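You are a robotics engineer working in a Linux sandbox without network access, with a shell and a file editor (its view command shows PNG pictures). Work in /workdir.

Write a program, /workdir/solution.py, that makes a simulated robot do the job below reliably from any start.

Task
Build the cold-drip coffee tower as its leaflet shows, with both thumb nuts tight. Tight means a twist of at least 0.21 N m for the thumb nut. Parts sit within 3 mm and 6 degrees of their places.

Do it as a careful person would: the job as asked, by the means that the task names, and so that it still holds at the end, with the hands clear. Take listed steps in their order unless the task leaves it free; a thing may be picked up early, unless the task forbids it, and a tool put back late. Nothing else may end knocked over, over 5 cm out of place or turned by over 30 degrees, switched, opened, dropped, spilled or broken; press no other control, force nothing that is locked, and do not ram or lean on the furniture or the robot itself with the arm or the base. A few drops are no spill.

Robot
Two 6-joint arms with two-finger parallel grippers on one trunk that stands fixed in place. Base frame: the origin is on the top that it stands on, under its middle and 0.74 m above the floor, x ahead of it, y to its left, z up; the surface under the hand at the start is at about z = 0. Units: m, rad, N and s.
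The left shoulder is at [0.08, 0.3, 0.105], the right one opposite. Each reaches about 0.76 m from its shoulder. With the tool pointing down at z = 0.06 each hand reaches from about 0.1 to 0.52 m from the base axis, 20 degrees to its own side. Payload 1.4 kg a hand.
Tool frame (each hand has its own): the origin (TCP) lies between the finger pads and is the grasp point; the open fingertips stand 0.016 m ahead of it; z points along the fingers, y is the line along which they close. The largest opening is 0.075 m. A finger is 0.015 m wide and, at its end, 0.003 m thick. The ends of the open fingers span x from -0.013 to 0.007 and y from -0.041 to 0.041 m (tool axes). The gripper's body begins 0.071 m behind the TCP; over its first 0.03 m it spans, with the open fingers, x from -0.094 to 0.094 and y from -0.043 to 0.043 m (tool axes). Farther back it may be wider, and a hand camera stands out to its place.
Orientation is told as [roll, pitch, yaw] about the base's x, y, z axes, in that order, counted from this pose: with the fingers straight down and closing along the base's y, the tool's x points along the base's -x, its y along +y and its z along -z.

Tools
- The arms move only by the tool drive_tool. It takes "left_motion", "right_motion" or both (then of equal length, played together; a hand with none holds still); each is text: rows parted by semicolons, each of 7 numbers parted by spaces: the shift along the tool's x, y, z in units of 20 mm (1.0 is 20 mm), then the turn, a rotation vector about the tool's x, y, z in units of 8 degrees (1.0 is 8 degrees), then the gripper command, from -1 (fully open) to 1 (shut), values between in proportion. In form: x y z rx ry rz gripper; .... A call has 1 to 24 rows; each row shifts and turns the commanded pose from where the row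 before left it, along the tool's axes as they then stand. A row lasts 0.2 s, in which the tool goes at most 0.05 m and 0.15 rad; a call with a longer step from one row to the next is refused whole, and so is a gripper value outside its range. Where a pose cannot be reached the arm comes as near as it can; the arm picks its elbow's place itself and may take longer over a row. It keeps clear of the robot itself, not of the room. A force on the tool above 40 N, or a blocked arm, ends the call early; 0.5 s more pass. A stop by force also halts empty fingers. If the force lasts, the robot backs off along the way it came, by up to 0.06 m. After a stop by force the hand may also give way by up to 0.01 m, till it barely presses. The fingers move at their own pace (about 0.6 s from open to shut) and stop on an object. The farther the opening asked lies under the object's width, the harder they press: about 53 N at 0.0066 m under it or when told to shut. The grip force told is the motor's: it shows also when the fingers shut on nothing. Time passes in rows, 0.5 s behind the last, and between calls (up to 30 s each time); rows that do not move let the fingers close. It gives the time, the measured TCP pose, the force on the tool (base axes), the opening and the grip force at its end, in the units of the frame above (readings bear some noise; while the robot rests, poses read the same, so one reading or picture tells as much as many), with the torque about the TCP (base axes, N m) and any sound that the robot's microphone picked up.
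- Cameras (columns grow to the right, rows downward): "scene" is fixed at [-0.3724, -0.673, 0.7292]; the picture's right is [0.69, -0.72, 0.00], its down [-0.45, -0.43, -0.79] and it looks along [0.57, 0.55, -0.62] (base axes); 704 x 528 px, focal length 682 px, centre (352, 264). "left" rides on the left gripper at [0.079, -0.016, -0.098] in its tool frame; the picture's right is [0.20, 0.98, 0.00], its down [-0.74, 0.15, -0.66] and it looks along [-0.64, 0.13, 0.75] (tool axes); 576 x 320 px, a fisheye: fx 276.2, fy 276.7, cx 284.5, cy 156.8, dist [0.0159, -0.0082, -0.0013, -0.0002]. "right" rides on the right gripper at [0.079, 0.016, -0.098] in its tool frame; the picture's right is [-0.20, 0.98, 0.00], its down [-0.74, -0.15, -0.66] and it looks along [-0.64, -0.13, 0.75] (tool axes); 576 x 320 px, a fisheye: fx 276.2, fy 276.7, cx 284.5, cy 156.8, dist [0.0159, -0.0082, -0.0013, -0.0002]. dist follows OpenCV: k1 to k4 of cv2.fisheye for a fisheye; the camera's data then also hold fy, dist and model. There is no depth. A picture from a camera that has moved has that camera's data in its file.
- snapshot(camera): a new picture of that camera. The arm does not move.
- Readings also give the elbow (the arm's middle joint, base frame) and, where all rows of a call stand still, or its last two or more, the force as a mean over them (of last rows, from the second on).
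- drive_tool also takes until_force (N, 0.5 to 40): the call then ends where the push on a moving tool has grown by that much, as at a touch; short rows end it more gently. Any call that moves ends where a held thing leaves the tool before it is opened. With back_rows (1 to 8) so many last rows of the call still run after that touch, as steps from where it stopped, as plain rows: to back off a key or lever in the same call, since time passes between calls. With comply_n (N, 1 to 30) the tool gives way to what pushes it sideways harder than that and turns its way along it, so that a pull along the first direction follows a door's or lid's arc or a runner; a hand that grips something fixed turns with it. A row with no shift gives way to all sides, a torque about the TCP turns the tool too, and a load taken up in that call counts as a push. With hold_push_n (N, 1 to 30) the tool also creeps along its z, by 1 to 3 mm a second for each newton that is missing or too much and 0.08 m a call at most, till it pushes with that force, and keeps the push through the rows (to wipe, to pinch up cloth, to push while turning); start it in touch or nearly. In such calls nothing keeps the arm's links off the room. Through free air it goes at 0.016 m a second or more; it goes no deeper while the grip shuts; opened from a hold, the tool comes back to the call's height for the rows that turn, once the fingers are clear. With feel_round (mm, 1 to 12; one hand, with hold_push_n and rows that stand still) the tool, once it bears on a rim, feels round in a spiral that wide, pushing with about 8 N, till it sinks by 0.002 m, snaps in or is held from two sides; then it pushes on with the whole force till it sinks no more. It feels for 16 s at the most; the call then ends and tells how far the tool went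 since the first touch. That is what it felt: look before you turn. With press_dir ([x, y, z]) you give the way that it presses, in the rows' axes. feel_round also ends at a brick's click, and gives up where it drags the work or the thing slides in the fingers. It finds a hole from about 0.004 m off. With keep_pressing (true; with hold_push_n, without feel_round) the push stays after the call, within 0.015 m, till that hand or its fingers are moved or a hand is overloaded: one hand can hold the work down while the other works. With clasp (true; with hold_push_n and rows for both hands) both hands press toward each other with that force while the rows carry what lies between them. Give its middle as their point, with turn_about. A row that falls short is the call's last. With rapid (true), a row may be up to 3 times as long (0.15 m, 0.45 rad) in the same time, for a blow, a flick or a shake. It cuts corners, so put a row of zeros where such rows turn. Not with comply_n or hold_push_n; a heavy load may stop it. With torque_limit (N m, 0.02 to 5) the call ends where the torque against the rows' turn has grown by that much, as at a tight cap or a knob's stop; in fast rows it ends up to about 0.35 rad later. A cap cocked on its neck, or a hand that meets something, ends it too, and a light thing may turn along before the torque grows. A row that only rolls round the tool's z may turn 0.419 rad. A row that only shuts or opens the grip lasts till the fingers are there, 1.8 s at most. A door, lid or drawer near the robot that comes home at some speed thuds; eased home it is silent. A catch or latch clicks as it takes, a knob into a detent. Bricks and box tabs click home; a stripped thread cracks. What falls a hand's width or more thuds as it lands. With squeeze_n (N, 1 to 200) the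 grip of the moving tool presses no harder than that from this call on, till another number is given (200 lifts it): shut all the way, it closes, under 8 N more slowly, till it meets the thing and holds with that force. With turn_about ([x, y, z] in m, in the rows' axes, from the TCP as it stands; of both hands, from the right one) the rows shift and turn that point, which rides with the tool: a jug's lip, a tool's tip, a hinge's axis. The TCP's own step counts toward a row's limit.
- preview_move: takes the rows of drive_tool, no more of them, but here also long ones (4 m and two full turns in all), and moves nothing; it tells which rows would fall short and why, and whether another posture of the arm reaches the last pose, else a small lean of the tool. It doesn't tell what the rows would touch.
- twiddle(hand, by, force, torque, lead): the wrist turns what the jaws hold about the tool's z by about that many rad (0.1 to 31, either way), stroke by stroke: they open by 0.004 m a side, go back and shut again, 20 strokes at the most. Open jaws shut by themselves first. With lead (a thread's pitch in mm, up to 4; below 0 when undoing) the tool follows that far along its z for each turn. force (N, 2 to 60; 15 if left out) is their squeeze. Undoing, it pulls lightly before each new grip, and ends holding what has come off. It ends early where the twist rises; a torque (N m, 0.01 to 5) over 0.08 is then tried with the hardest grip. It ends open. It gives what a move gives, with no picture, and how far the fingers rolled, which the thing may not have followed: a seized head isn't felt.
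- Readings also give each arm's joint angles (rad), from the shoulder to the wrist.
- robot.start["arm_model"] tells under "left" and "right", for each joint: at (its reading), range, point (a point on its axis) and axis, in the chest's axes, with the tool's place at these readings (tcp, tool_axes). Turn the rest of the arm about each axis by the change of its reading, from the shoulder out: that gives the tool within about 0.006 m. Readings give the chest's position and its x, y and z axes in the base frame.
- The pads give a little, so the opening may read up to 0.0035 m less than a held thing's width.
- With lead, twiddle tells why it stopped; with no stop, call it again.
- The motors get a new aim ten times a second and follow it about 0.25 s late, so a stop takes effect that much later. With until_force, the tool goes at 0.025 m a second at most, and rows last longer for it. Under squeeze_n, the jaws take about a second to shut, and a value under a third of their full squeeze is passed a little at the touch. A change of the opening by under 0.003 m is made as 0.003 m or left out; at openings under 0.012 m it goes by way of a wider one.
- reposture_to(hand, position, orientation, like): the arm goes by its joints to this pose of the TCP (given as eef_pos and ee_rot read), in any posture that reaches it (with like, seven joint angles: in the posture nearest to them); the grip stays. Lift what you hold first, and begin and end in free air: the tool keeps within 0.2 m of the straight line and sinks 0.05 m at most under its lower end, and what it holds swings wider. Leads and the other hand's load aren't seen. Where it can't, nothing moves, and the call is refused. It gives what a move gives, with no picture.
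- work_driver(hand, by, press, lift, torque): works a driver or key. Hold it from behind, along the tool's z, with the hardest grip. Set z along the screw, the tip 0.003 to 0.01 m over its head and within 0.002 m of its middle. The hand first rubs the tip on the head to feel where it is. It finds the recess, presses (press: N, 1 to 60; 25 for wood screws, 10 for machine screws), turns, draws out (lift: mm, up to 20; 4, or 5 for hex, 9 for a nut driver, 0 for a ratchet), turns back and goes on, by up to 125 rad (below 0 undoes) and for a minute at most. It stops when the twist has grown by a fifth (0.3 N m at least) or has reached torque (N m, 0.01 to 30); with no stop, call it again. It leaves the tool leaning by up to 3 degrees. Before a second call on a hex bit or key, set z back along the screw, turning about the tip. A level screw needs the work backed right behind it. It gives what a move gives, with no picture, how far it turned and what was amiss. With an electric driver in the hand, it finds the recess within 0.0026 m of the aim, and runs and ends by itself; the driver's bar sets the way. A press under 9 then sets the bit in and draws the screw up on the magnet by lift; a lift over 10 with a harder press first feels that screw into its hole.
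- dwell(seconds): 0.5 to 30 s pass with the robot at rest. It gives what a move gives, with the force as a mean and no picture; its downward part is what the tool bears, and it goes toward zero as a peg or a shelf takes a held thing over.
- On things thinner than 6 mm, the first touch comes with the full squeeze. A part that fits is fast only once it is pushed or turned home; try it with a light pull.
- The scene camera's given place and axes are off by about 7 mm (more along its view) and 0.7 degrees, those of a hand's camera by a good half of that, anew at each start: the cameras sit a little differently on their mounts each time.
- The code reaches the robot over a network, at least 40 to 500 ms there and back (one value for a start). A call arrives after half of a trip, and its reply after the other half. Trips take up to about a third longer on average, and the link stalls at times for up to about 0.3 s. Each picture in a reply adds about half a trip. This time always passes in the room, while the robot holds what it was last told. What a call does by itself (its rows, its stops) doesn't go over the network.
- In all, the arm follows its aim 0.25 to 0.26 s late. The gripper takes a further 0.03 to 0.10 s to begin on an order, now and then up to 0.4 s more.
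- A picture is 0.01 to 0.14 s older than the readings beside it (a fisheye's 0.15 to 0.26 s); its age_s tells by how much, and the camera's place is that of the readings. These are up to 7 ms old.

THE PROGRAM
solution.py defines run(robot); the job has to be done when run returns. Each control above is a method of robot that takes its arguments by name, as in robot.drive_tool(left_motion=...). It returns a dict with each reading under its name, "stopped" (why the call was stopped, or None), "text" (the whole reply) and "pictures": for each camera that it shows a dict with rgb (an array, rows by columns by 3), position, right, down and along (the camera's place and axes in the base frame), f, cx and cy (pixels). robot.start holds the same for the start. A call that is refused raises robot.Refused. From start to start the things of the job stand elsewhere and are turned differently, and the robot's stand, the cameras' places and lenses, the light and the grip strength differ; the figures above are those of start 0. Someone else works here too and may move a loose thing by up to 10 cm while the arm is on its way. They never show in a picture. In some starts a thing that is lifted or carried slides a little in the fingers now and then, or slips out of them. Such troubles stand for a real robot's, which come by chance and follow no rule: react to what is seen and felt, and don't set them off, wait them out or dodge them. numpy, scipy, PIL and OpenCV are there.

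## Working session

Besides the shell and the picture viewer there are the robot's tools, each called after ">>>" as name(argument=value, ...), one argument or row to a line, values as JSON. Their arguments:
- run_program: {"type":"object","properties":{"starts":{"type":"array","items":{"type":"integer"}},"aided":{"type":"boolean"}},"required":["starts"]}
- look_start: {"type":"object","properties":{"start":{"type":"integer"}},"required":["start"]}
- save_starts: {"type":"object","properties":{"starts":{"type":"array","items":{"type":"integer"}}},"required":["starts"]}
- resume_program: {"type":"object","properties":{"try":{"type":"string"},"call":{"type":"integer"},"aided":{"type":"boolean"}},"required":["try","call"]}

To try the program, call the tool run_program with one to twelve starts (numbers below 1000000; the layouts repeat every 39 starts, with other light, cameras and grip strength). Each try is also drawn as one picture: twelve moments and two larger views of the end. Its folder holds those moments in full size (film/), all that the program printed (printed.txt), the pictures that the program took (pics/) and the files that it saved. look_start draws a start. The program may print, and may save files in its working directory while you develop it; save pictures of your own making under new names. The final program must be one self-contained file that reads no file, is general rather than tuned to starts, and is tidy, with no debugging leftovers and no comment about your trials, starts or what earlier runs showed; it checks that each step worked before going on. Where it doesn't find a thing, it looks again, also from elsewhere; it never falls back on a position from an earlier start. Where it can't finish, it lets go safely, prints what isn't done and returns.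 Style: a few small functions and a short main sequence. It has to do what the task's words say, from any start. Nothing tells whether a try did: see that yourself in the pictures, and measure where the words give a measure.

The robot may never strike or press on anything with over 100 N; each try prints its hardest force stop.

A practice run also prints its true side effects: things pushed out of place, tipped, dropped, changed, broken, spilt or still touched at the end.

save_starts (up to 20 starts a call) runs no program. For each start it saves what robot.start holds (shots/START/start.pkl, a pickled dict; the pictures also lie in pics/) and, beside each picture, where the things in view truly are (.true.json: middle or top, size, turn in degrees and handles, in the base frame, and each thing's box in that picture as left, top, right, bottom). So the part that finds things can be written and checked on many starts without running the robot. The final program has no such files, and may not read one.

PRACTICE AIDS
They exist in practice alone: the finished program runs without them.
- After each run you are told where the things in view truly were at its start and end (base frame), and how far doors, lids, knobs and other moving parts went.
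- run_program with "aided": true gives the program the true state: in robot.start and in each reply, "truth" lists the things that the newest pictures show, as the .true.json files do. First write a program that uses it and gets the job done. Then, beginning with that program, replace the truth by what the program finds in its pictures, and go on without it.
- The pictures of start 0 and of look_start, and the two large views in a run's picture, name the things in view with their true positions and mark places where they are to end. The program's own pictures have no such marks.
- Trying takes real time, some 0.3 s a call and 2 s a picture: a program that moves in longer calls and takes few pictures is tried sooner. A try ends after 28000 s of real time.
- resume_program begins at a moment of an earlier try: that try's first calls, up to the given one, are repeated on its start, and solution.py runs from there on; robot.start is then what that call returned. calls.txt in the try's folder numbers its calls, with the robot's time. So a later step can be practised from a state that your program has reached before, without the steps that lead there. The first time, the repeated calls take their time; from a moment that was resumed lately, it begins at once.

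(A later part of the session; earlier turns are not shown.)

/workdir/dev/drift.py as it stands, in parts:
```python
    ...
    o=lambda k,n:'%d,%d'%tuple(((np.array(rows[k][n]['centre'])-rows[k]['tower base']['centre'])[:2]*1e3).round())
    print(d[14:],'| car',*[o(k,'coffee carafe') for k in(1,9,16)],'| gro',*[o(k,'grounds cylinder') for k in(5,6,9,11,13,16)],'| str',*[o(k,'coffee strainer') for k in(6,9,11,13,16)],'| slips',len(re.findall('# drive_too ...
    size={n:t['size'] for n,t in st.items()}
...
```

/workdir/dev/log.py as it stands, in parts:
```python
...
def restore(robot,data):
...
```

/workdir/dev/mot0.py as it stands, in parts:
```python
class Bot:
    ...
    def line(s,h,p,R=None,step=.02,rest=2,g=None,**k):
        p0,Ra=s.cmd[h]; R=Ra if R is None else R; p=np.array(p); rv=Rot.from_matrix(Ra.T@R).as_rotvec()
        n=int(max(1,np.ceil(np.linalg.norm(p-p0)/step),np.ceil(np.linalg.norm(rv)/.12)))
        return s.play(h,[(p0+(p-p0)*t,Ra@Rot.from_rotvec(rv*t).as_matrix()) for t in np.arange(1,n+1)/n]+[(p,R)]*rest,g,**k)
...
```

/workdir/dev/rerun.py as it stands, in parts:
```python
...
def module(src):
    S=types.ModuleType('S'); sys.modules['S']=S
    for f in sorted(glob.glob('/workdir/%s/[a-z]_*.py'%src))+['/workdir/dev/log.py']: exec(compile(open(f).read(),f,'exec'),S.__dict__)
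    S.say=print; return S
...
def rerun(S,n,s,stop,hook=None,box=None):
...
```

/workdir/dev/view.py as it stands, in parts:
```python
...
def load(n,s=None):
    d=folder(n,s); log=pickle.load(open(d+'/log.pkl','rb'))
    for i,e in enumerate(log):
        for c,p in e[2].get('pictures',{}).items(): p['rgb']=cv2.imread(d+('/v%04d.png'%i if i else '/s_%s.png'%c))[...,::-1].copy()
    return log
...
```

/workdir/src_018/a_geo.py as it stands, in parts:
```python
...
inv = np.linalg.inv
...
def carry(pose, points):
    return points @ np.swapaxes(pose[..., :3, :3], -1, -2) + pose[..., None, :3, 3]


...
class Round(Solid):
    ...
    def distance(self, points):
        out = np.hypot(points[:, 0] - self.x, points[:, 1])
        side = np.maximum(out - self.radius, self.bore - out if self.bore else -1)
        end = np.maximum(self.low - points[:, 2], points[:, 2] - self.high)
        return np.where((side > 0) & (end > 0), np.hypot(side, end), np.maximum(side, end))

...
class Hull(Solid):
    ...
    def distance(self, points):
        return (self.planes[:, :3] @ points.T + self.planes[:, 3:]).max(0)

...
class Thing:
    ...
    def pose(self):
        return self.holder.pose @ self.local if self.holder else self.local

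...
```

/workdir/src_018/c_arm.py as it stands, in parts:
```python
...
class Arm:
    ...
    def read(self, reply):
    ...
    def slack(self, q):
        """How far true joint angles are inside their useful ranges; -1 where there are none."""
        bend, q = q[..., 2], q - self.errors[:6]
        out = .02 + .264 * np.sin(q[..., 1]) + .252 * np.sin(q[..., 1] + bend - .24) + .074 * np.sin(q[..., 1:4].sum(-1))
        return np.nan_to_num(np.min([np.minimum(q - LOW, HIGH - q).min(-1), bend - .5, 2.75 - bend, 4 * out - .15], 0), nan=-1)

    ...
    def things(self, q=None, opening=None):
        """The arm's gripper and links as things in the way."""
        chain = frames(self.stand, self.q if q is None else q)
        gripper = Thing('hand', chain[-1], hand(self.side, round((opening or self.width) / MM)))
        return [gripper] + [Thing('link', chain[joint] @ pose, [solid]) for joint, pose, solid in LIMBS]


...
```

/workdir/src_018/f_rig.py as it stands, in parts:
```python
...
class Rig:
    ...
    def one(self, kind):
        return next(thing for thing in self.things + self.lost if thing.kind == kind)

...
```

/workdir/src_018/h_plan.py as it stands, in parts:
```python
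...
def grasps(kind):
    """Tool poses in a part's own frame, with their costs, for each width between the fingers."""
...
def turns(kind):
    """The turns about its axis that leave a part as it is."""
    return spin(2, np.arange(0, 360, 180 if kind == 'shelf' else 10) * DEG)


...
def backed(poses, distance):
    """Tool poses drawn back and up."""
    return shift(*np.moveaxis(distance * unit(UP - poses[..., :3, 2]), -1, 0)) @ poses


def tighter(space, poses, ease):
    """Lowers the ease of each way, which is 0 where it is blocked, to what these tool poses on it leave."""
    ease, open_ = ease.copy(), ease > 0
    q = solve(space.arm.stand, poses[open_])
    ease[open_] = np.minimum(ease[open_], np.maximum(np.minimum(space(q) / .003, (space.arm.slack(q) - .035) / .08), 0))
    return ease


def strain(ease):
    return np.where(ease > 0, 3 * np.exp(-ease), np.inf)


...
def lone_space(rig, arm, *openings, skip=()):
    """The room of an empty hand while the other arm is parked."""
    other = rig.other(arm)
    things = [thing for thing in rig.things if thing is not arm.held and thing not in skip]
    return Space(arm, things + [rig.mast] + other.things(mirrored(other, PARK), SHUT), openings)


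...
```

```bash
cd /workdir; export OMP_NUM_THREADS=1 OPENBLAS_NUM_THREADS=1; grep -H "# drive_tool.*left the tool" runs/01[78]_start*/out.txt | sed 's/runs.//; s/.out.txt:\[/ /; s/ t=.*row/ row/; s/ (\(.\).*/ \1/' | tr '\n' ';'; cat > /tmp/o.py <<'E'
import sys; sys.path.insert(0,'/workdir/dev')
from rerun import *
S=module('src_018'); S.say=lambda *a:0
for s,c in [(55,1313),(48,650),(56,594),(73,0),(76,0),(61,864)]:
    if not c: continue
    rig,F=rerun(S,18,s,c-1); f=F['stroke']; arm,nut,path=f['arm'],f['nut'],f['path']; b=nut.holder
    r=rig.robot.log[c][2]; print('\n',s,c,arm.name,'nut z %.1f'%(1e3*nut.local[2,3]),'F',r[arm.name+'_force'],r[arm.name+'_wrist_torque'],'rows',len(rig.robot.log[c][1][arm.name+'_motion'].split(';')))
    for k in 0,20,30,35,-1:
        q=path[k]; parts=arm.things(q,.026); out=[]
        for t in rig.things+rig.fixed:
            if t is nut or t.kind=='foot': continue
            for j,p in enumerate(parts):
                for n,so in enumerate(p.solids):
                    P=S.carry(p.pose,so.points); d=t.distance(P)
                    if d.min()<.016: out.append((round(1e3*d.min(),1),t.kind,(j,n),(1e3*S.carry(S.inv(b.pose),P[d.argmin()][None])[0]).round().astype(int).tolist()))
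        print(k,'q',q.round(2),'slack %.2f'%arm.slack(q),sorted(out)[:3])
E
python /tmp/o.py | sed 's/np.float64//g'
```

```text
017_start20 291 row 5 l;017_start4 829 row 6 r;018_start40 921 row 12 l;018_start48 650 row 15 l;018_start48 659 row 16 l;018_start48 666 row 16 l;018_start55 663 row 6 l;018_start55 726 row 5 l;018_start55 1295 row 13 l;018_start55 1302 row 15 l;018_start55 1313 row 15 l;018_start55 1322 row 15 l;018_start55 1329 row 15 l;018_start55 1336 row 15 l;018_start55 1343 row 14 l;018_start55 1354 row 14 l;018_start55 1361 row 14 l;018_start55 1368 row 15 l;018_start56 594 row 14 l;018_start56 614 row 6 l;018_start56 622 row 8 l;018_start56 630 row 10 l;018_start56 638 row 8 l;018_start56 650 row 9 l;018_start59 729 row 15 l;018_start61 843 row 12 r;018_start61 864 row 14 r;018_start73 690 row 15 l;018_start73 697 row 15 l;018_start73 947 row 6 l;018_start76 264 row 6 l;018_start76 648 row 13 l;018_start76 901 row 6 r;
 55 1313 left nut z 206.5 F [1.4, 0.8, 1.0] [0.03, 0.04, -0.03] rows 15
0 q [-1.02 -0.4   1.86  1.18 -0.74 -0.86] slack 0.29 [((2.8), 'shelf', (0, 2), [66, -13, 209]), ((3.2), 'shelf', (0, 0), [81, 12, 209]), ((9.0), 'base', (0, 0), [82, 11, 211])]
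20 q [-0.63 -0.64  2.04  0.88  0.02  0.03] slack 0.43 [((2.7), 'shelf', (0, 2), [60, -5, 208]), ((3.1), 'shelf', (0, 0), [87, 5, 209]), ((9.0), 'base', (0, 0), [88, 3, 211])]
30 q [-0.39 -0.57  1.99  0.96  0.46  0.45] slack 0.47 [((2.6), 'shelf', (0, 2), [59, 1, 208]), ((3.0), 'shelf', (0, 0), [88, 1, 209]), ((9.0), 'base', (0, 0), [88, -1, 211])]
35 q [-0.3  -0.49  1.93  1.06  0.64  0.68] slack 0.40 [((2.6), 'shelf', (0, 2), [59, 4, 208]), ((2.9), 'shelf', (0, 0), [88, -2, 209]), ((9.0), 'base', (0, 0), [88, -3, 211])]
-1 q [-0.26 -0.41  1.87  1.18  0.74  0.89] slack 0.29 [((2.5), 'shelf', (0, 2), [60, 6, 208]), ((2.9), 'shelf', (0, 0), [88, -4, 209]), ((9.0), 'base', (0, 0), [87, -5, 211])]

 48 650 left nut z 206.3 F [-4.4, 2.3, 1.8] [0.01, -0.06, -0.03] rows 15
0 q [-0.53 -0.41  1.82  1.27 -0.77 -0.96] slack 0.27 [((5.1), 'shelf', (0, 0), [-87, -10, 211]), ((5.1), 'shelf', (0, 2), [-63, 7, 211]), ((8.4), 'base', (0, 0), [-85, -7, 213])]
20 q [-0.1  -0.67  2.02  0.93  0.04  0.02] slack 0.40 [((4.9), 'shelf', (0, 0), [-90, 1, 210]), ((5.0), 'shelf', (0, 2), [-62, -3, 211]), ((8.4), 'base', (0, 0), [-87, 2, 213])]
30 q [ 0.17 -0.59  1.96  1.03  0.51  0.48] slack 0.46 [((4.8), 'shelf', (0, 0), [-89, 7, 210]), ((4.9), 'shelf', (0, 2), [-64, -8, 210]), ((8.4), 'base', (0, 0), [-85, 7, 212])]
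35 q [ 0.25 -0.49  1.9   1.15  0.69  0.75] slack 0.39 [((4.8), 'shelf', (0, 0), [-87, 9, 210]), ((4.9), 'shelf', (0, 2), [-66, -10, 210]), ((8.4), 'base', (0, 0), [-84, 9, 212])]
-1 q [ 0.3  -0.4   1.82  1.28  0.79  0.98] slack 0.25 [((4.8), 'shelf', (0, 0), [-86, 11, 210]), ((4.9), 'shelf', (0, 2), [-67, -11, 210]), ((8.4), 'base', (0, 0), [-83, 10, 212])]

 56 594 left nut z 207.7 F [-2.0, 0.0, 0.2] [-0.01, 0.0, 0.07] rows 16
0 q [-1.58  0.17  1.28  1.19 -0.58 -0.79] slack 0.35 [((-5.5), 'mast', (0, 8), [-162, 144, 258]), ((5.7), 'shelf', (0, 0), [-61, 8, 211]), ((5.7), 'shelf', (0, 2), [-88, -2, 212])]
20 q [-1.41 -0.    1.51  0.91 -0.03  0.01] slack 0.63 [((5.6), 'shelf', (0, 0), [-60, -4, 211]), ((5.6), 'shelf', (0, 2), [-86, 7, 211]), ((8.7), 'base', (0, 0), [-63, -5, 213])]
30 q [-1.32  0.04  1.45  0.98  0.27  0.38] slack 0.56 [((5.5), 'shelf', (0, 0), [-62, -9, 211]), ((5.5), 'shelf', (0, 2), [-83, 11, 211]), ((8.7), 'base', (0, 0), [-66, -9, 213])]
35 q [-1.28  0.1   1.37  1.07  0.4   0.58] slack 0.47 [((5.4), 'shelf', (0, 0), [-64, -12, 211]), ((5.5), 'shelf', (0, 2), [-80, 12, 211]), ((8.7), 'base', (0, 0), [-68, -10, 213])]
-1 q [-1.25  0.15  1.29  1.17  0.49  0.75] slack 0.37 [((5.4), 'shelf', (0, 0), [-66, -13, 211]), ((5.5), 'shelf', (0, 2), [-79, 13, 211]), ((8.7), 'base', (0, 0), [-69, -11, 213])]

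 61 864 right nut z 206.0 F [-0.8, -0.5, -0.6] [0.06, -0.06, -0.02] rows 14
0 q [ 1.26  0.43  0.92  1.25 -0.37 -0.71] slack 0.27 [((3.4), 'shelf', (0, 0), [62, 10, 209]), ((3.6), 'shelf', (0, 2), [81, -12, 209]), ((8.8), 'base', (0, 0), [66, 9, 211])]
20 q [ 1.39  0.27  1.21  0.96  0.11 -0.05] slack 0.56 [((3.3), 'shelf', (0, 0), [71, 16, 209]), ((3.4), 'shelf', (0, 2), [72, -13, 209]), ((8.8), 'base', (0, 0), [73, 13, 210])]
30 q [1.46 0.3  1.17 1.01 0.37 0.27] slack 0.52 [((3.2), 'shelf', (0, 0), [76, 16, 209]), ((3.3), 'shelf', (0, 2), [68, -12, 209]), ((8.8), 'base', (0, 0), [77, 13, 210])]
35 q [1.49 0.35 1.1  1.08 0.48 0.44] slack 0.44 [((3.2), 'shelf', (0, 0), [79, 16, 209]), ((3.3), 'shelf', (0, 2), [66, -10, 209]), ((8.8), 'base', (0, 0), [80, 12, 210])]
-1 q [1.51 0.41 1.02 1.17 0.57 0.59] slack 0.36 [((3.2), 'shelf', (0, 0), [81, 15, 209]), ((3.3), 'shelf', (0, 2), [65, -9, 209]), ((8.8), 'base', (0, 0), [81, 11, 210])]
```

```bash
cd /workdir; export OMP_NUM_THREADS=1 OPENBLAS_NUM_THREADS=1; cat > /tmp/o.py <<'E'
import sys; sys.path.insert(0,'/workdir/dev')
from rerun import *
S=module('src'); S.say=lambda *a:0
for f in sorted(glob.glob('runs/01[78]_start*/ck_13.pkl')):
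    rig,parts=S.restore(None,pickle.load(open(f,'rb'))); b=rig.one('base'); out=[]
    for kind in 'strainer','grounds':
        t=rig.one(kind); best=(np.inf,)
        for arm in rig.arms:
            for width,poses,costs in S.grasps(kind):
                tools=t.pose@S.turns(kind)[:,None]@poses; sp=S.lone_space(rig,arm,width+.012); ease=np.full(tools.shape[:-2],9.)
                for p in tools,S.backed(tools,.02),S.backed(tools,.05): ease=S.tighter(sp,p,ease)
                c=S.strain(ease); i=np.unravel_index(c.argmin(),c.shape)
                if c[i]<best[0]: best=(round(c[i],2),arm.name[0],int((c<np.inf).sum()),round(np.degrees(np.arccos(-poses[i[1]][2,2]))),(poses[i[1]][2,3]*1e3).round())
        out.append(best)
    print(f[5:-10],b.pose[:2,3].round(2),round(np.degrees(np.arctan2(b.pose[1,0],b.pose[0,0]))),str(out).replace('np.float64',''))
E
python /tmp/o.py
```

```text
017_start2 [ 0.25 -0.08] 56 [(inf,), ((0.77), 'l', 17, 95, (43.0))]
017_start20 [0.27 0.14] -92 [(inf,), ((0.95), 'r', 14, 95, (35.0))]
017_start3 [0.3  0.19] -92 [(inf,), ((0.77), 'r', 10, 95, (43.0))]
017_start4 [ 0.43 -0.16] -23 [(inf,), ((0.77), 'l', 15, 95, (43.0))]
017_start6 [0.38 0.18] 130 [(inf,), ((0.77), 'r', 26, 95, (43.0))]
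018_start40 [0.24 0.2 ] -14 [(inf,), ((0.77), 'r', 28, 95, (43.0))]
018_start48 [0.3  0.19] -90 [(inf,), ((1.41), 'r', 3, 95, (35.0))]
018_start55 [0.2  0.11] 32 [(inf,), ((0.77), 'r', 15, 95, (43.0))]
018_start56 [ 0.2  -0.05] 33 [(inf,), ((1.62), 'r', 5, 65, (45.0))]
018_start59 [0.29 0.12] -79 [(inf,), ((0.77), 'r', 17, 95, (43.0))]
018_start61 [0.17 0.07] 76 [(inf,), ((2.95), 'l', 1, 70, (45.0))]
018_start62 [ 0.25 -0.14] 86 [(inf,), ((0.77), 'l', 15, 95, (43.0))]
018_start63 [ 0.45 -0.18] -13 [(inf,), ((0.77), 'l', 25, 95, (43.0))]
018_start73 [0.3  0.14] -89 [(inf,), ((0.77), 'r', 16, 95, (43.0))]
018_start75 [0.22 0.19] 1 [(inf,), ((0.77), 'r', 28, 95, (43.0))]
018_start76 [ 0.19 -0.1 ] -48 [(inf,), ((1.45), 'l', 11, 65, (45.0))]
```

```bash
cd /workdir; cat > /tmp/o.py <<'E'
import re,glob,numpy as np
A=[];B=[]
for f in sorted(glob.glob('runs/01[78]_start*/out.txt')):
    R=re.findall(r'STROKE (-?\d+) (\w+) z ([\d.]+) w ([\d.]+) .*? M (-?[\d.]+) before: nut \S+ \S+ \S+ (-?[\d.]+) base',open(f).read()); line=[]
    for a,b in zip(R,R[1:]):
        if b[1]!='free' or float(b[2])>float(a[2])+3: continue
        d=(float(a[5])-float(b[5]))%360; d=d-360*(d>300); t=int(b[0]); slip=d<.6*t
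        (B if slip else A).append((float(b[4]),float(b[3])))
        if slip: line.append('%s:%d/%d:%s%s'%(b[2][2:5],d,t,b[4],'!'*(float(b[3])<.02)))
    print(f[5:-8],*line)
A=np.array(A);B=np.array(B); print(len(A),np.percentile(A[:,0],[1,10,50,90,97,99,100]),(A[:,1]<.02).sum()); print(len(B),np.percentile(B[B[:,1]>.02,0],[1,10,25,50,90]))
E
python /tmp/o.py
```

```text
017_start1
017_start16
017_start2 5.6:8/75:0.11
017_start20 6.0:36/64:0.39 5.9:1/63:0.24 5.8:1/65:0.25 5.7:2/65:0.2 5.7:1/64:0.17 5.7:0/64:0.06 5.6:1/65:0.1 5.6:1/65:0.05
017_start22
017_start24
017_start3
017_start34
017_start36
017_start4 5.6:44/74:0.32
017_start6 5.6:42/74:0.35
018_start40 6.3:2/79:0.33 6.1:0/79:0.34 6.0:1/78:-0.02! 5.9:0/79:0.33 5.9:0/79:0.28
018_start48 6.2:3/84:0.28 6.0:3/82:-0.03! 5.9:1/83:-0.03! 5.8:8/83:-0.05! 5.8:2/85:0.12 5.7:1/85:0.07 5.7:0/85:0.11 5.7:1/83:-0.03! 5.6:1/85:0.14
018_start55 6.4:3/79:0.01! 6.2:3/81:0.01! 6.1:2/82:-0.03! 6.0:1/81:0.01! 6.0:0/81:-0.01! 6.0:0/81:0.0! 5.9:0/80:0.03! 5.9:0/80:0.01! 5.8:1/80:0.04! 5.9:0/80:0.03!
018_start56 7.3:2/84:0.07! 7.2:3/83:0.11! 7.2:0/34:0.0! 7.1:0/48:0.03! 7.0:-1/55:-0.01! 7.0:0/50:0.08! 6.9:1/84:0.19 6.9:0/51:-0.01!
018_start59 6.1:8/75:0.03 5.9:1/76:0.02! 5.9:0/75:0.03 5.8:0/75:0.04 5.8:1/75:0.08
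018_start61 5.8:1/99:0.15 5.7:1/99:0.17 5.6:0/100:0.15 6.0:7/72:-0.02! 5.9:2/75:0.08 5.7:1/75:0.11 5.7:2/75:-0.02! 5.6:0/75:0.1
018_start62 6.0:8/69:0.22 5.9:6/68:0.23 5.8:1/69:0.3 5.8:1/70:0.24 5.8:0/69:0.31 5.7:1/69:0.27 5.7:0/70:0.25 5.7:54/115:0.12 5.4:5/115:0.2
018_start63 5.4:2/104:0.39
018_start73 5.8:8/85:0.04 5.6:1/85:0.07! 5.5:10/87:0.01!
018_start75 6.4:7/79:0.22 6.2:0/79:0.31 6.1:1/79:0.23 6.0:0/79:0.25 5.9:0/79:0.28
018_start76 5.5:10/82:0.03!
818 [0.06   0.08   0.11   0.14   0.16   0.2466 0.41  ] 0
75 [0.03  0.056 0.11  0.2   0.33 ]
```

```bash
cd /workdir; ls; wc -l src/*.py; cat mk.sh; diff -r src src_018 && echo same
```

```text
dev
found
mk.sh
pics
runs
shots
solution.py
src
src_017
src_018
start0
  259 src/a_geo.py
   52 src/b_shapes.py
  217 src/c_arm.py
  170 src/d_see.py
  119 src/e_fit.py
  201 src/f_rig.py
  225 src/g_find.py
  187 src/h_plan.py
  260 src/i_work.py
   92 src/j_nuts.py
  101 src/y_job.py
   16 src/z_run.py
 1899 total
#!/bin/sh
# mk.sh [experiment] : builds solution.py
cd /workdir
if [ -n "$1" ]; then cat src/[a-z]_*.py dev/log.py dev/$1.py > solution.py; else cat src/[a-z]_*.py | grep -v '# DEV' > solution.py; fi
same
```

```bash
cd /workdir; cat src/i_work.py
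```

```text
# ---------------------------------------------------------------- taking and putting

# Doubts in mm and degrees: of a part in the fingers, in the tool's axes, and of the tower after a touch.
GRIPPED, SLIPPED, JOGGED = (1.5, .3, 1.5, .5, 2, .5), (1.5, .1, 1.5, .2, 2, .2), (1.5, 1.5, .2, .4, .4, .8)
# Where a part is offered to its seat, one try after the other: in mm along the holding camera's view, and across it.
TRIES = [(0, 0), (0, 0), (2, 0), (-2, 0), (0, 2), (0, -2), (4, 0), (-4, 0)]


def park(rig, arm):
    """Takes an arm out of the way; the other one first, if that blocks it."""
    try:
        rig.travel(arm, mirrored(arm, PARK), None if arm.held else SHUT)
    except Trouble:
        for each in rig.other(arm), arm:
            rig.travel(each, mirrored(each, PARK), None if each.held else SHUT)


def confirm(rig, *needed):
    """Makes sure that the last pictures showed the needed things, and missed none of the loose ones."""
    for thing in rig.things:
        count, support = rig.support[thing]
        if count > 50 and support < .29 if thing in needed else thing.missed > 14 and not thing.holder and thing.kind not in FIXTURES:
            rig.lose(thing)
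            raise Trouble('the %s is not where it was' % thing.kind)


def track(rig, thing, pivot, *arms):
    """Looks at a part that may have slid up or down, or swung about the y axis of a pivot."""
    def catch(views):
        scene = [each for each in rig.things + rig.fixed if each is not thing]
        best = Guess(thing.kind, thing.pose, views, scene)
        if best.views and best.support < .42:
            swings = pivot @ spin(1, np.array([0, -.2, .2, -.4, .4])) @ inv(pivot) @ thing.pose
            tries = [Guess(thing.kind, shift(z=z) @ pose, views, scene) for z in np.arange(-.042, .03, .007) for pose in swings]
            tries = [guess for guess in tries if guess.support > best.support + .08 and guess.area > .8 * best.area]
            best = max([best] + tries, key=lambda guess: guess.support)
        if best.support > .3 and abs(carry(best.thing.pose, thing.points) - carry(thing.pose, thing.points))[:, 2].mean() > .003:
            thing.local = thing.local @ inv(thing.pose) @ best.thing.pose
            rig.loosen(thing, 1.5, fresh=True)

    rig.look(*arms, first=catch)


def inspect(rig, thing):
    """Settles the pose of a part that was not seen clearly, with close pictures from several sides."""
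    arm, views = rig.arms[int(thing.centre[1] < 0)], []
    park(rig, rig.other(arm))
    for heading in np.arange(4) * np.pi / 4:
        rig.travel(arm, vantage(rig, arm, [thing.centre], across=spin(2, heading)[:3, 0], slope=.7), SHUT)
        views.append(rig.snap(arm))
        rig.absorb(views[-1:])
    for view in views:
        view.locate()
    scene = [each for each in rig.things + rig.fixed if each is not thing]
    best = polished(Guess(thing.kind, thing.pose, views, scene), scene, rig.rng)
    if best.support < .3:
        rig.lose(thing)
        raise Trouble('the %s is not where it was' % thing.kind)
    thing.local, thing.unclear = best.thing.pose, False
    if thing.kind == 'nut' and abs(thing.pose[2, 2]) > .8:
        thing.local = max(thing.pose, flipped(thing), key=lambda pose: bore_shade(views, pose) + .15 * pose[2, 2])
    rig.loosen(thing, 1, fresh=True)


def gripping(arm):
    return abs(arm.width + .001 - arm.grasp.width) < .004


def feel(rig, arm):
    """Makes sure that a held part is still between the fingers."""
    if not gripping(arm):
        thing = arm.held
        rig.lose(thing)
        raise Trouble('the %s is not between the fingers' % thing.kind)


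def watch(rig, arm, *others):
    """Measures how a part sits in the fingers; gives how far it has slid since it was taken."""
    feel(rig, arm)
    rig.doubt(arm.held, SLIPPED, inv(arm.held.local))
    track(rig, arm.held, arm.pose, arm, *others)
    step = step_of(arm.held.local @ arm.grasp.pose)
    return np.hypot(norm(step[:3]), .03 * norm(step[3:]))


def fitting(kind):
    """The points of a part, in its own frame, that have to meet the tower exactly."""
    return np.array([[-.075, 0, 0], [.075, 0, 0]] if kind == 'shelf' else [[0, 0, .01 * (kind == 'flask')]])


def threaded(rig, thing):
    x, y, z = carry(inv(rig.one('base').pose) @ thing.pose, fitting(thing.kind)).T
    return ((np.hypot(abs(x) - .075, y) < .005) & (z < .215)).any()


def take(rig, grasp):
    """Grips a part and, unless it is on a rod, lifts it; tells whether it is well held."""
    _, arm, thing, pose, width = grasp
    park(rig, rig.other(arm))
    high = solve(arm.stand, backed(thing.pose @ pose, .11))
    if rig.space(arm, [spread(width)])(high) > .012:
        rig.travel(arm, high, spread(width))
        rig.look(arm)
        confirm(rig)
    rig.travel(arm, solve(arm.stand, backed(thing.pose @ pose, .05)), spread(width))
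    rig.loosen(thing, 1)
    for distance, tolerance in (.04, .002), (0, .001):
        rig.look(arm)
        confirm(rig, thing)
        goal = backed(thing.pose @ pose, distance)
        rig.slide(arm, goal, pace=.6)
        rig.creep(arm, goal, [goal[:3, 3]], tolerance)
    if norm((arm.pose - goal)[:3, 3]) > .005:
        raise Trouble('the hand does not get to the %s' % thing.kind)
    rig.look(arm)
    confirm(rig, thing)
    rig.grip(arm, 0, squeeze_n=200)
    off = step_of(inv(arm.pose) @ thing.pose @ pose) * [1, 0, 1, 0, 1, 0]
    thing.rested, arm.held, arm.grasp, thing.holder, thing.local = thing.pose, thing, grasp, arm, nudge(off) @ inv(pose)
    rig.doubt(thing, GRIPPED, inv(thing.local), fresh=True)
    feel(rig, arm)
    if not threaded(rig, thing):
        rig.slide(arm, shift(z=.035) @ arm.pose, pace=.6, free=False)
    if watch(rig, arm) > .009 or rig.support[thing][1] < .3:
        rig.slide(arm, thing.rested @ inv(thing.local), pace=.5, free=False)
        release(rig, arm, thing.rested)
        raise Trouble('the %s slid in the fingers' % thing.kind)


def release(rig, arm, pose):
    """Opens the fingers, draws them back and looks whether the part has come to rest in this pose."""
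    thing, pivot = arm.held, arm.pose
    rig.grip(arm, spread(arm.grasp.width))
    arm.held, thing.holder, thing.local, thing.missed = None, None, pose, 0
    rig.loosen(thing, 1.2, fresh=True)
    rig.doubt(rig.one('base'), JOGGED)
    rig.slide(arm, backed(arm.pose, .045), pace=.7, free=False)
    track(rig, thing, pivot, *rig.arms)
    confirm(rig, thing)


def way_down(rig, arm, seat):
    """The cost of putting the held part in a seat, the best turn about its axis, and how far above it to let go."""
    spins, width = turns(seat.kind), arm.grasp.width
    costs, drops = put_costs(lone_space(rig, arm, width, spread(width)), seat.pose @ spins @ inv(arm.held.local), seat)
    return costs.min(), spins[costs.argmin()], drops[costs.argmin()]


def set_down(rig, arm, seats=()):
    """Puts the held part on the board: in one of some seats, or else wherever there is room."""
    thing, as_held = arm.held, nudge(step_of(arm.held.pose) * [0, 0, 0, 1, 1, 1])
    for ways in attitudes(thing.kind)[:1], attitudes(thing.kind), [as_held]:
        seats = [*seats, *sorted(free_seats(rig, thing, ways), key=lambda seat: norm(seat.centre - thing.centre))]
    for seat in seats:
        cost, turn, _ = way_down(rig, arm, seat)
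        if cost < np.inf:
            park(rig, rig.other(arm))
            rig.travel(arm, solve(arm.stand, seat.above(.02) @ seat.pose @ turn @ inv(thing.local)))
            watch(rig, arm)
            rig.slide(arm, seat.above(-.001) @ seat.pose @ turn @ inv(thing.local), pace=.4, free=False)
            return release(rig, arm, seat.pose @ turn)
    raise Trouble('no place to set the %s down' % thing.kind)


def enter(rig, arm, seat, turn, drop):
    """Lines the held part up over its seat, with the other camera watching; tells whether it went in."""
    thing, watcher, base, spots = arm.held, rig.other(arm), seat.holder, fitting(seat.kind)
    entry, aside = max(seat.rim - .011, drop), shift()

    def part(height):
        return aside @ seat.above(height) @ seat.pose @ turn

    def tool(height):
        return part(height) @ inv(thing.local)

    def miss():
        off = carry(inv(part(entry)) @ thing.pose, spots) - spots
        return norm(off[:, :2], axis=1).max(), off[:, 2].max()

    sweep = [tool(seat.rim + .02), tool(seat.rim), tool((seat.rim + drop) / 2), tool(drop), backed(tool(drop), .045)]
    sweep = [each for q in solve(arm.stand, np.array(sweep)) if np.isfinite(q).all() for each in arm.things(q, OPEN)]
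    rig.travel(arm, solve(arm.stand, tool(seat.rim + .02)))
    sight = thing.centre - (arm.pose @ arm.camera)[:3, 3]
    facing = spin(2, np.arctan2(sight[1], sight[0]))[:2, :2]
    for offset in TRIES:
        aside = shift(*facing @ offset * MM)
        rig.travel(watcher, vantage(rig, watcher, carry(part(seat.rim), spots), sweep, sight))
        sight = thing.centre - (watcher.pose @ watcher.camera)[:3, 3]
        if watch(rig, arm, watcher) > .016 or rig.support[thing][1] < .25:
            return False
        confirm(rig, base)
        rig.slide(arm, tool(seat.rim + .005), pace=.5)
        for tolerance in .001, .0007:
            rig.creep(arm, tool(seat.rim + .003), carry(part(seat.rim + .003), spots), tolerance)
            rig.look(arm, watcher)
        rig.creep(arm, tool(seat.rim + .003), carry(part(seat.rim + .003), spots), .0018)
        rig.slide(arm, tool(entry - (.005 if seat.kind == 'nut' else .001)), pace=.3, free=False)
        rig.doubt(base, JOGGED)
        watch(rig, arm, watcher)
        beside, above = miss()
        if beside < .003 and above < max(.3 * (seat.rim - entry), .0015):
            thing.local = inv(arm.pose) @ inv(aside) @ thing.pose
            return True
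        rig.slide(arm, seat.above(seat.rim + .012 - entry - above) @ arm.pose, pace=.5, free=False)
        rig.doubt(base, JOGGED)
    return False


def put(rig, arm, seat):
    """Puts the held part in its seat in the tower, or back on the board if it does not go in."""
    thing = arm.held
    cost, turn, drop = way_down(rig, arm, seat)
    if threaded(rig, thing):
        turn = max(turns(seat.kind), key=lambda turn: np.trace(inv(thing.pose) @ seat.pose @ turn))
    elif cost == np.inf or not enter(rig, arm, seat, turn, drop):
        set_down(rig, arm)
        raise Trouble('the %s did not go in' % thing.kind)
    low = seat.above(max(drop, .001)) @ seat.pose @ turn
    if (inv(low) @ thing.pose)[2, 3] > .002:
        rig.slide(arm, low @ inv(thing.local), pace=.8, free=False)
        rig.doubt(seat.holder, JOGGED)
        watch(rig, arm, rig.other(arm))
        if not threaded(rig, thing):
            rig.creep(arm, low @ inv(thing.local), [low[:3, 3]], .0008)
    release(rig, arm, seat.pose @ turn)


def sits(thing, seat, play=.002):
    """Whether a part is in a seat; a nut may be anywhere on the thread."""
    local = inv(seat.pose) @ thing.pose
    x, y, z = (carry(local, fitting(seat.kind)) - fitting(seat.kind) * np.sign(local[0, 0]) ** [1, 0, 0]).T
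    return thing.kind == seat.kind and np.hypot(x, y).max() < play + .0006 and local[2, 2] > np.cos(5 * DEG) and (
        -.0095 < z[0] < .003 if seat.kind == 'nut' else abs(z).max() < play)


def mount(rig, step):
    """Makes one try at getting a part into its seat; gives the part if it is there."""
    seat = seat_of(rig, step)
    parts = [thing for thing in rig.things if thing.kind == step.kind and thing.holder is not seat.holder]
    if not any(arm.held for arm in rig.arms) and not any(sits(thing, seat) for thing in parts):
        parts = [thing for thing in parts if threaded(rig, thing)] or parts
        for thing in parts:
            if thing.unclear:
                inspect(rig, thing)
        grasp = best_grasps(rig, parts, seat)[0]
        if grasp.cost == np.inf:
            grasp, stopover = detour(rig, parts, seat)
            take(rig, grasp)
            return set_down(rig, grasp.arm, [stopover])
        take(rig, grasp)
    for arm in rig.arms:
        if arm.held:
            put(rig, arm, seat)
    for thing in parts:
        if sits(thing, seat):
            rig.fasten(thing, seat.holder)
            return thing
    raise Trouble('the %s does not sit right' % step.kind)
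```

```bash
cd /workdir; cat src/j_nuts.py src/y_job.py src/z_run.py
```

```text
# ---------------------------------------------------------------- the thumb nuts

NUT, PITCH, SEATED = .0276, .00125, .205
# The twist as read includes up to 0.17 N m of the joints' friction: a reading that is enough, and one that is plenty.
ENOUGH, PLENTY = .4, .5
CLOCK = spin(2, -np.arange(0, 360, 5) * DEG)


def longest(good):
    """The length and start of the longest unbroken run in a cycle."""
    return max((np.argmin(np.r_[np.roll(good, -i), False]), i) for i in range(len(good)))


def on_rod(nut, height=None):
    """The frame of a nut on its rod, square with the base."""
    return nut.holder.pose @ shift(.075 * np.sign(nut.local[0, 3]), 0, height or nut.local[2, 3])


def sweep(rig, nut):
    """For a long clockwise stroke round a nut: its angle, the arm and its first tool pose in the nut's frame.

    The hands cannot point straight down at that height, so they lean and swing round the rod.
    The less they lean, the better their cameras see the nut.
    """
    options = []
    for arm in rig.arms:
        space = lone_space(rig, arm, NUT, NUT + .014, skip=[nut])
        for tilt in range(35, 70, 5):
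            tools, ease = CLOCK @ shift(z=.0135) @ pointing(0, tilt * DEG) @ shift(MM, 0, -.01), np.full(len(CLOCK), 9.)
            for poses in on_rod(nut) @ tools, on_rod(nut, SEATED + .002) @ tools, backed(on_rod(nut) @ tools, .025):
                ease = tighter(space, poses, ease)
            length, start = longest(ease > .5)
            merit = (length - 1) * (1 - (tilt / 70 - .4) ** 2) * rig.rng.uniform(1, 1 + rig.setbacks / 3)
            options.append((merit, (length - 1) * 5 * DEG, arm, tools[start]))
    return max(options, key=lambda option: option[0])[1:]


def wring(rig, arm, nut, path):
    """Turns a nut slowly, till the twist is plenty or grows no more; gives its peak."""
    aims, twists = arm.aims(paced(path, .3)), [0]
    for i in range(0, len(aims), 4):
        rig.drive({arm: aims[i:i + 4]})
        twists.append(arm.torque[2] + np.cross((arm.pose - on_rod(nut))[:3, 3], arm.force)[2])
        if twists[-1] > PLENTY or twists[-2] > max(ENOUGH, twists[-1] - .03):
            break
    rig.relax()
    rig.twists = twists  # DEV
    return max(twists)


def stroke(rig, arm, nut, angle, firm):
    """Grips a nut, turns it and lets go. A firm stroke presses the tower down meanwhile, and gives the twist."""
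    rig.grip(arm, 0, squeeze_n=200 if firm else 15)
    if abs(arm.width + .0015 - NUT) > .004:
        raise Trouble('the nut is not between the fingers')
    axis, before, angles = on_rod(nut), arm.pose, np.linspace(0, min(angle, 1.2) if firm else angle, 40)
    sink = PITCH * angles / (2 * np.pi) + firm * np.minimum(.02 * angles, .004)
    path = solve(arm.stand, axis @ shift(z=-sink) @ spin(2, -angles) @ inv(axis) @ before)
    path, twist = path[:max(2, np.argmin(np.r_[arm.slack(path) > .02, False]))], 0
    with suppress(Stopped):
        twist = wring(rig, arm, nut, path) if firm else rig.follow(arm, path, pace=1.25, free=False) or 0
    turned = -step_of(inv(axis) @ arm.pose @ inv(before) @ axis)[5]
    rig.turned = turned  # DEV
    rig.grip(arm, NUT + .014)
    nut.local = shift(z=-PITCH * turned / (2 * np.pi)) @ nut.local
    rig.doubt(nut, (.05, .05, .15, .1, .1, .1))
    rig.doubt(nut.holder, np.multiply(JOGGED, 1 + firm))
    return twist


def screw(rig, nut):
    """Runs a nut down its thread with a light grip, then turns it firmly till two strokes have found it tight."""
    angle, arm, start = sweep(rig, nut)
    if angle < 15 * DEG:
        raise Trouble('no room to turn the nut')
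    park(rig, rig.other(arm))
    rig.travel(arm, solve(arm.stand, backed(on_rod(nut) @ start, .025)), NUT + .014)
    rig.look(arm)
    twists, free_turn = [0], (nut.local[2, 3] - SEATED) / PITCH * 2 * np.pi
    for turned in np.arange(0, 1.2 * free_turn + 20, angle):
        rig.slide(arm, on_rod(nut) @ start, pace=1.25)
        rig.look(arm)
        confirm(rig, nut.holder)
        rig.creep(arm, on_rod(nut) @ start, [(on_rod(nut) @ start)[:3, 3]], .0012)
        firm = nut.local[2, 3] < SEATED + .0008 or turned > 1.1 * free_turn or twists[-1] > ENOUGH - .1
        twists.append(stroke(rig, arm, nut, angle, firm))
        if min(twists[-2:]) > ENOUGH or min(twists[-4:]) > ENOUGH - .05:
            rig.slide(arm, backed(arm.pose, .025), pace=.7)
            return nut
    raise Trouble('the nut does not get tight')


# ---------------------------------------------------------------- the job

def look_around(rig):
    """Pictures from all round by each empty hand, from other places each time."""
    views = []
    for arm in rig.arms:
        if not arm.held:
            park(rig, rig.other(arm))
            for q in mirrored(arm, SURVEY + rig.rng.normal(0, .12, SURVEY.shape)):
                if rig.space(arm, [SHUT])(q) > .02:
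                    rig.travel(arm, q, SHUT)
                    views.append(rig.snap(arm))
            park(rig, arm)
    return views


def search(rig, views):
    """Looks in the views for the things whose places are not known, the large ones first."""
    if rig.things:
        rig.absorb(views)
        for thing in list(rig.things):
            if rig.support[thing][0] > 60 and rig.support[thing][1] < .3 and not thing.holder and thing.kind not in FIXTURES:
                rig.lose(thing)
    for kinds, needs in (['board'], [.1]), (['leaflet', 'base'], [.48, .3]), (SHAPES, [.48, .36]):
        for need in needs:
            if any(thing.kind in kinds for thing in rig.lost) and find(rig, views, kinds, need):
                rig.absorb(views, 6)


def take_stock(rig):
    """Calibrates the arms and the cameras' colours, and finds the things on the table."""
    views = rig.survey()
    rig.covariance = 4 * calibrate(rig.arms, views)
    for arm in rig.arms:
        arm.gains = balance([view for view in views if view.arm is arm])
    rig.lost = [Thing(kind, shift()) for kind in ['board', 'leaflet', 'base'] + [step.kind for step in STEPS]]
    search(rig, views)


def back_off(rig, arm):
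    """Opens an empty hand and draws it away from whatever is near."""
    if arm.opening < SHUT:
        rig.grip(arm, min(arm.width + .016, OPEN))
    away = straight(arm, arm.pose, backed(arm.pose, .04))
    if rig.space(arm)(arm.q) < .005 and (arm.slack(away) > 0).all():
        rig.follow(arm, away, pace=.6, free=False)


def recover(rig):
    """Gets the hands clear after a setback, and looks for whatever has gone missing."""
    for arm in rig.arms:
        if arm.held and not gripping(arm):
            rig.lose(arm.held)
        if not arm.held:
            back_off(rig, arm)
    if rig.lost:
        search(rig, look_around(rig))
    if rig.lost:
        raise Trouble('the %s is not in sight' % rig.lost[0].kind)


def persist(rig, action, subject):
    """Repeats an action till it gives a result."""
    for rig.setbacks in range(10):
        try:
            if rig.setbacks or rig.lost:
                recover(rig)
            result = action(rig, subject)
            if result:
                return result
        except (Trouble, ValueError) as trouble:
            print('Setback at the %s: %s.' % (subject.kind, trouble))
    raise Trouble('too many setbacks at the %s' % subject.kind)


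def review(rig, parts):
    """Looks the tower over with both hands; gives the steps whose parts are not in their seats."""
    base = rig.one('base')
    for part in parts.values():
        rig.loosen(part, .5)
        part.missed = 0
    for height in .22, .1:
        for arm in rig.arms:
            park(rig, rig.other(arm))
            rig.travel(arm, vantage(rig, arm, carry(base.pose, np.array([[-.075, 0, height], [.075, 0, height]])), across=base.pose[:3, 0]), SHUT)
            rig.look(arm)
    return [step for step, part in parts.items() if part.missed > 14 or not sits(part, seat_of(rig, step), .003)]


def withdraw(rig, arm):
    """Lets go of any part where it cannot fall, and takes the arm out of the way."""
    try:
        if arm.held and not threaded(rig, arm.held):
            set_down(rig, arm)
        arm.held = None
        back_off(rig, arm)
        park(rig, arm)
    except Trouble as trouble:
        print('The %s arm stays where it is: %s.' % (arm.name, trouble))


def run(robot):
    rig, parts = Rig(robot), {}
    try:
        take_stock(rig)
        for step in STEPS:
            part = persist(rig, mount, step)
            parts[step] = persist(rig, screw, part) if step.kind == 'nut' else part
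        undone = review(rig, parts)
    except Trouble as trouble:
        print('Giving up: %s.' % trouble)
        undone = STEPS[len(parts):]
    for arm in rig.arms:
        withdraw(rig, arm)
    print('Not done: %s.' % ', '.join(step.kind for step in undone) if undone else 'The tower is built.')
```

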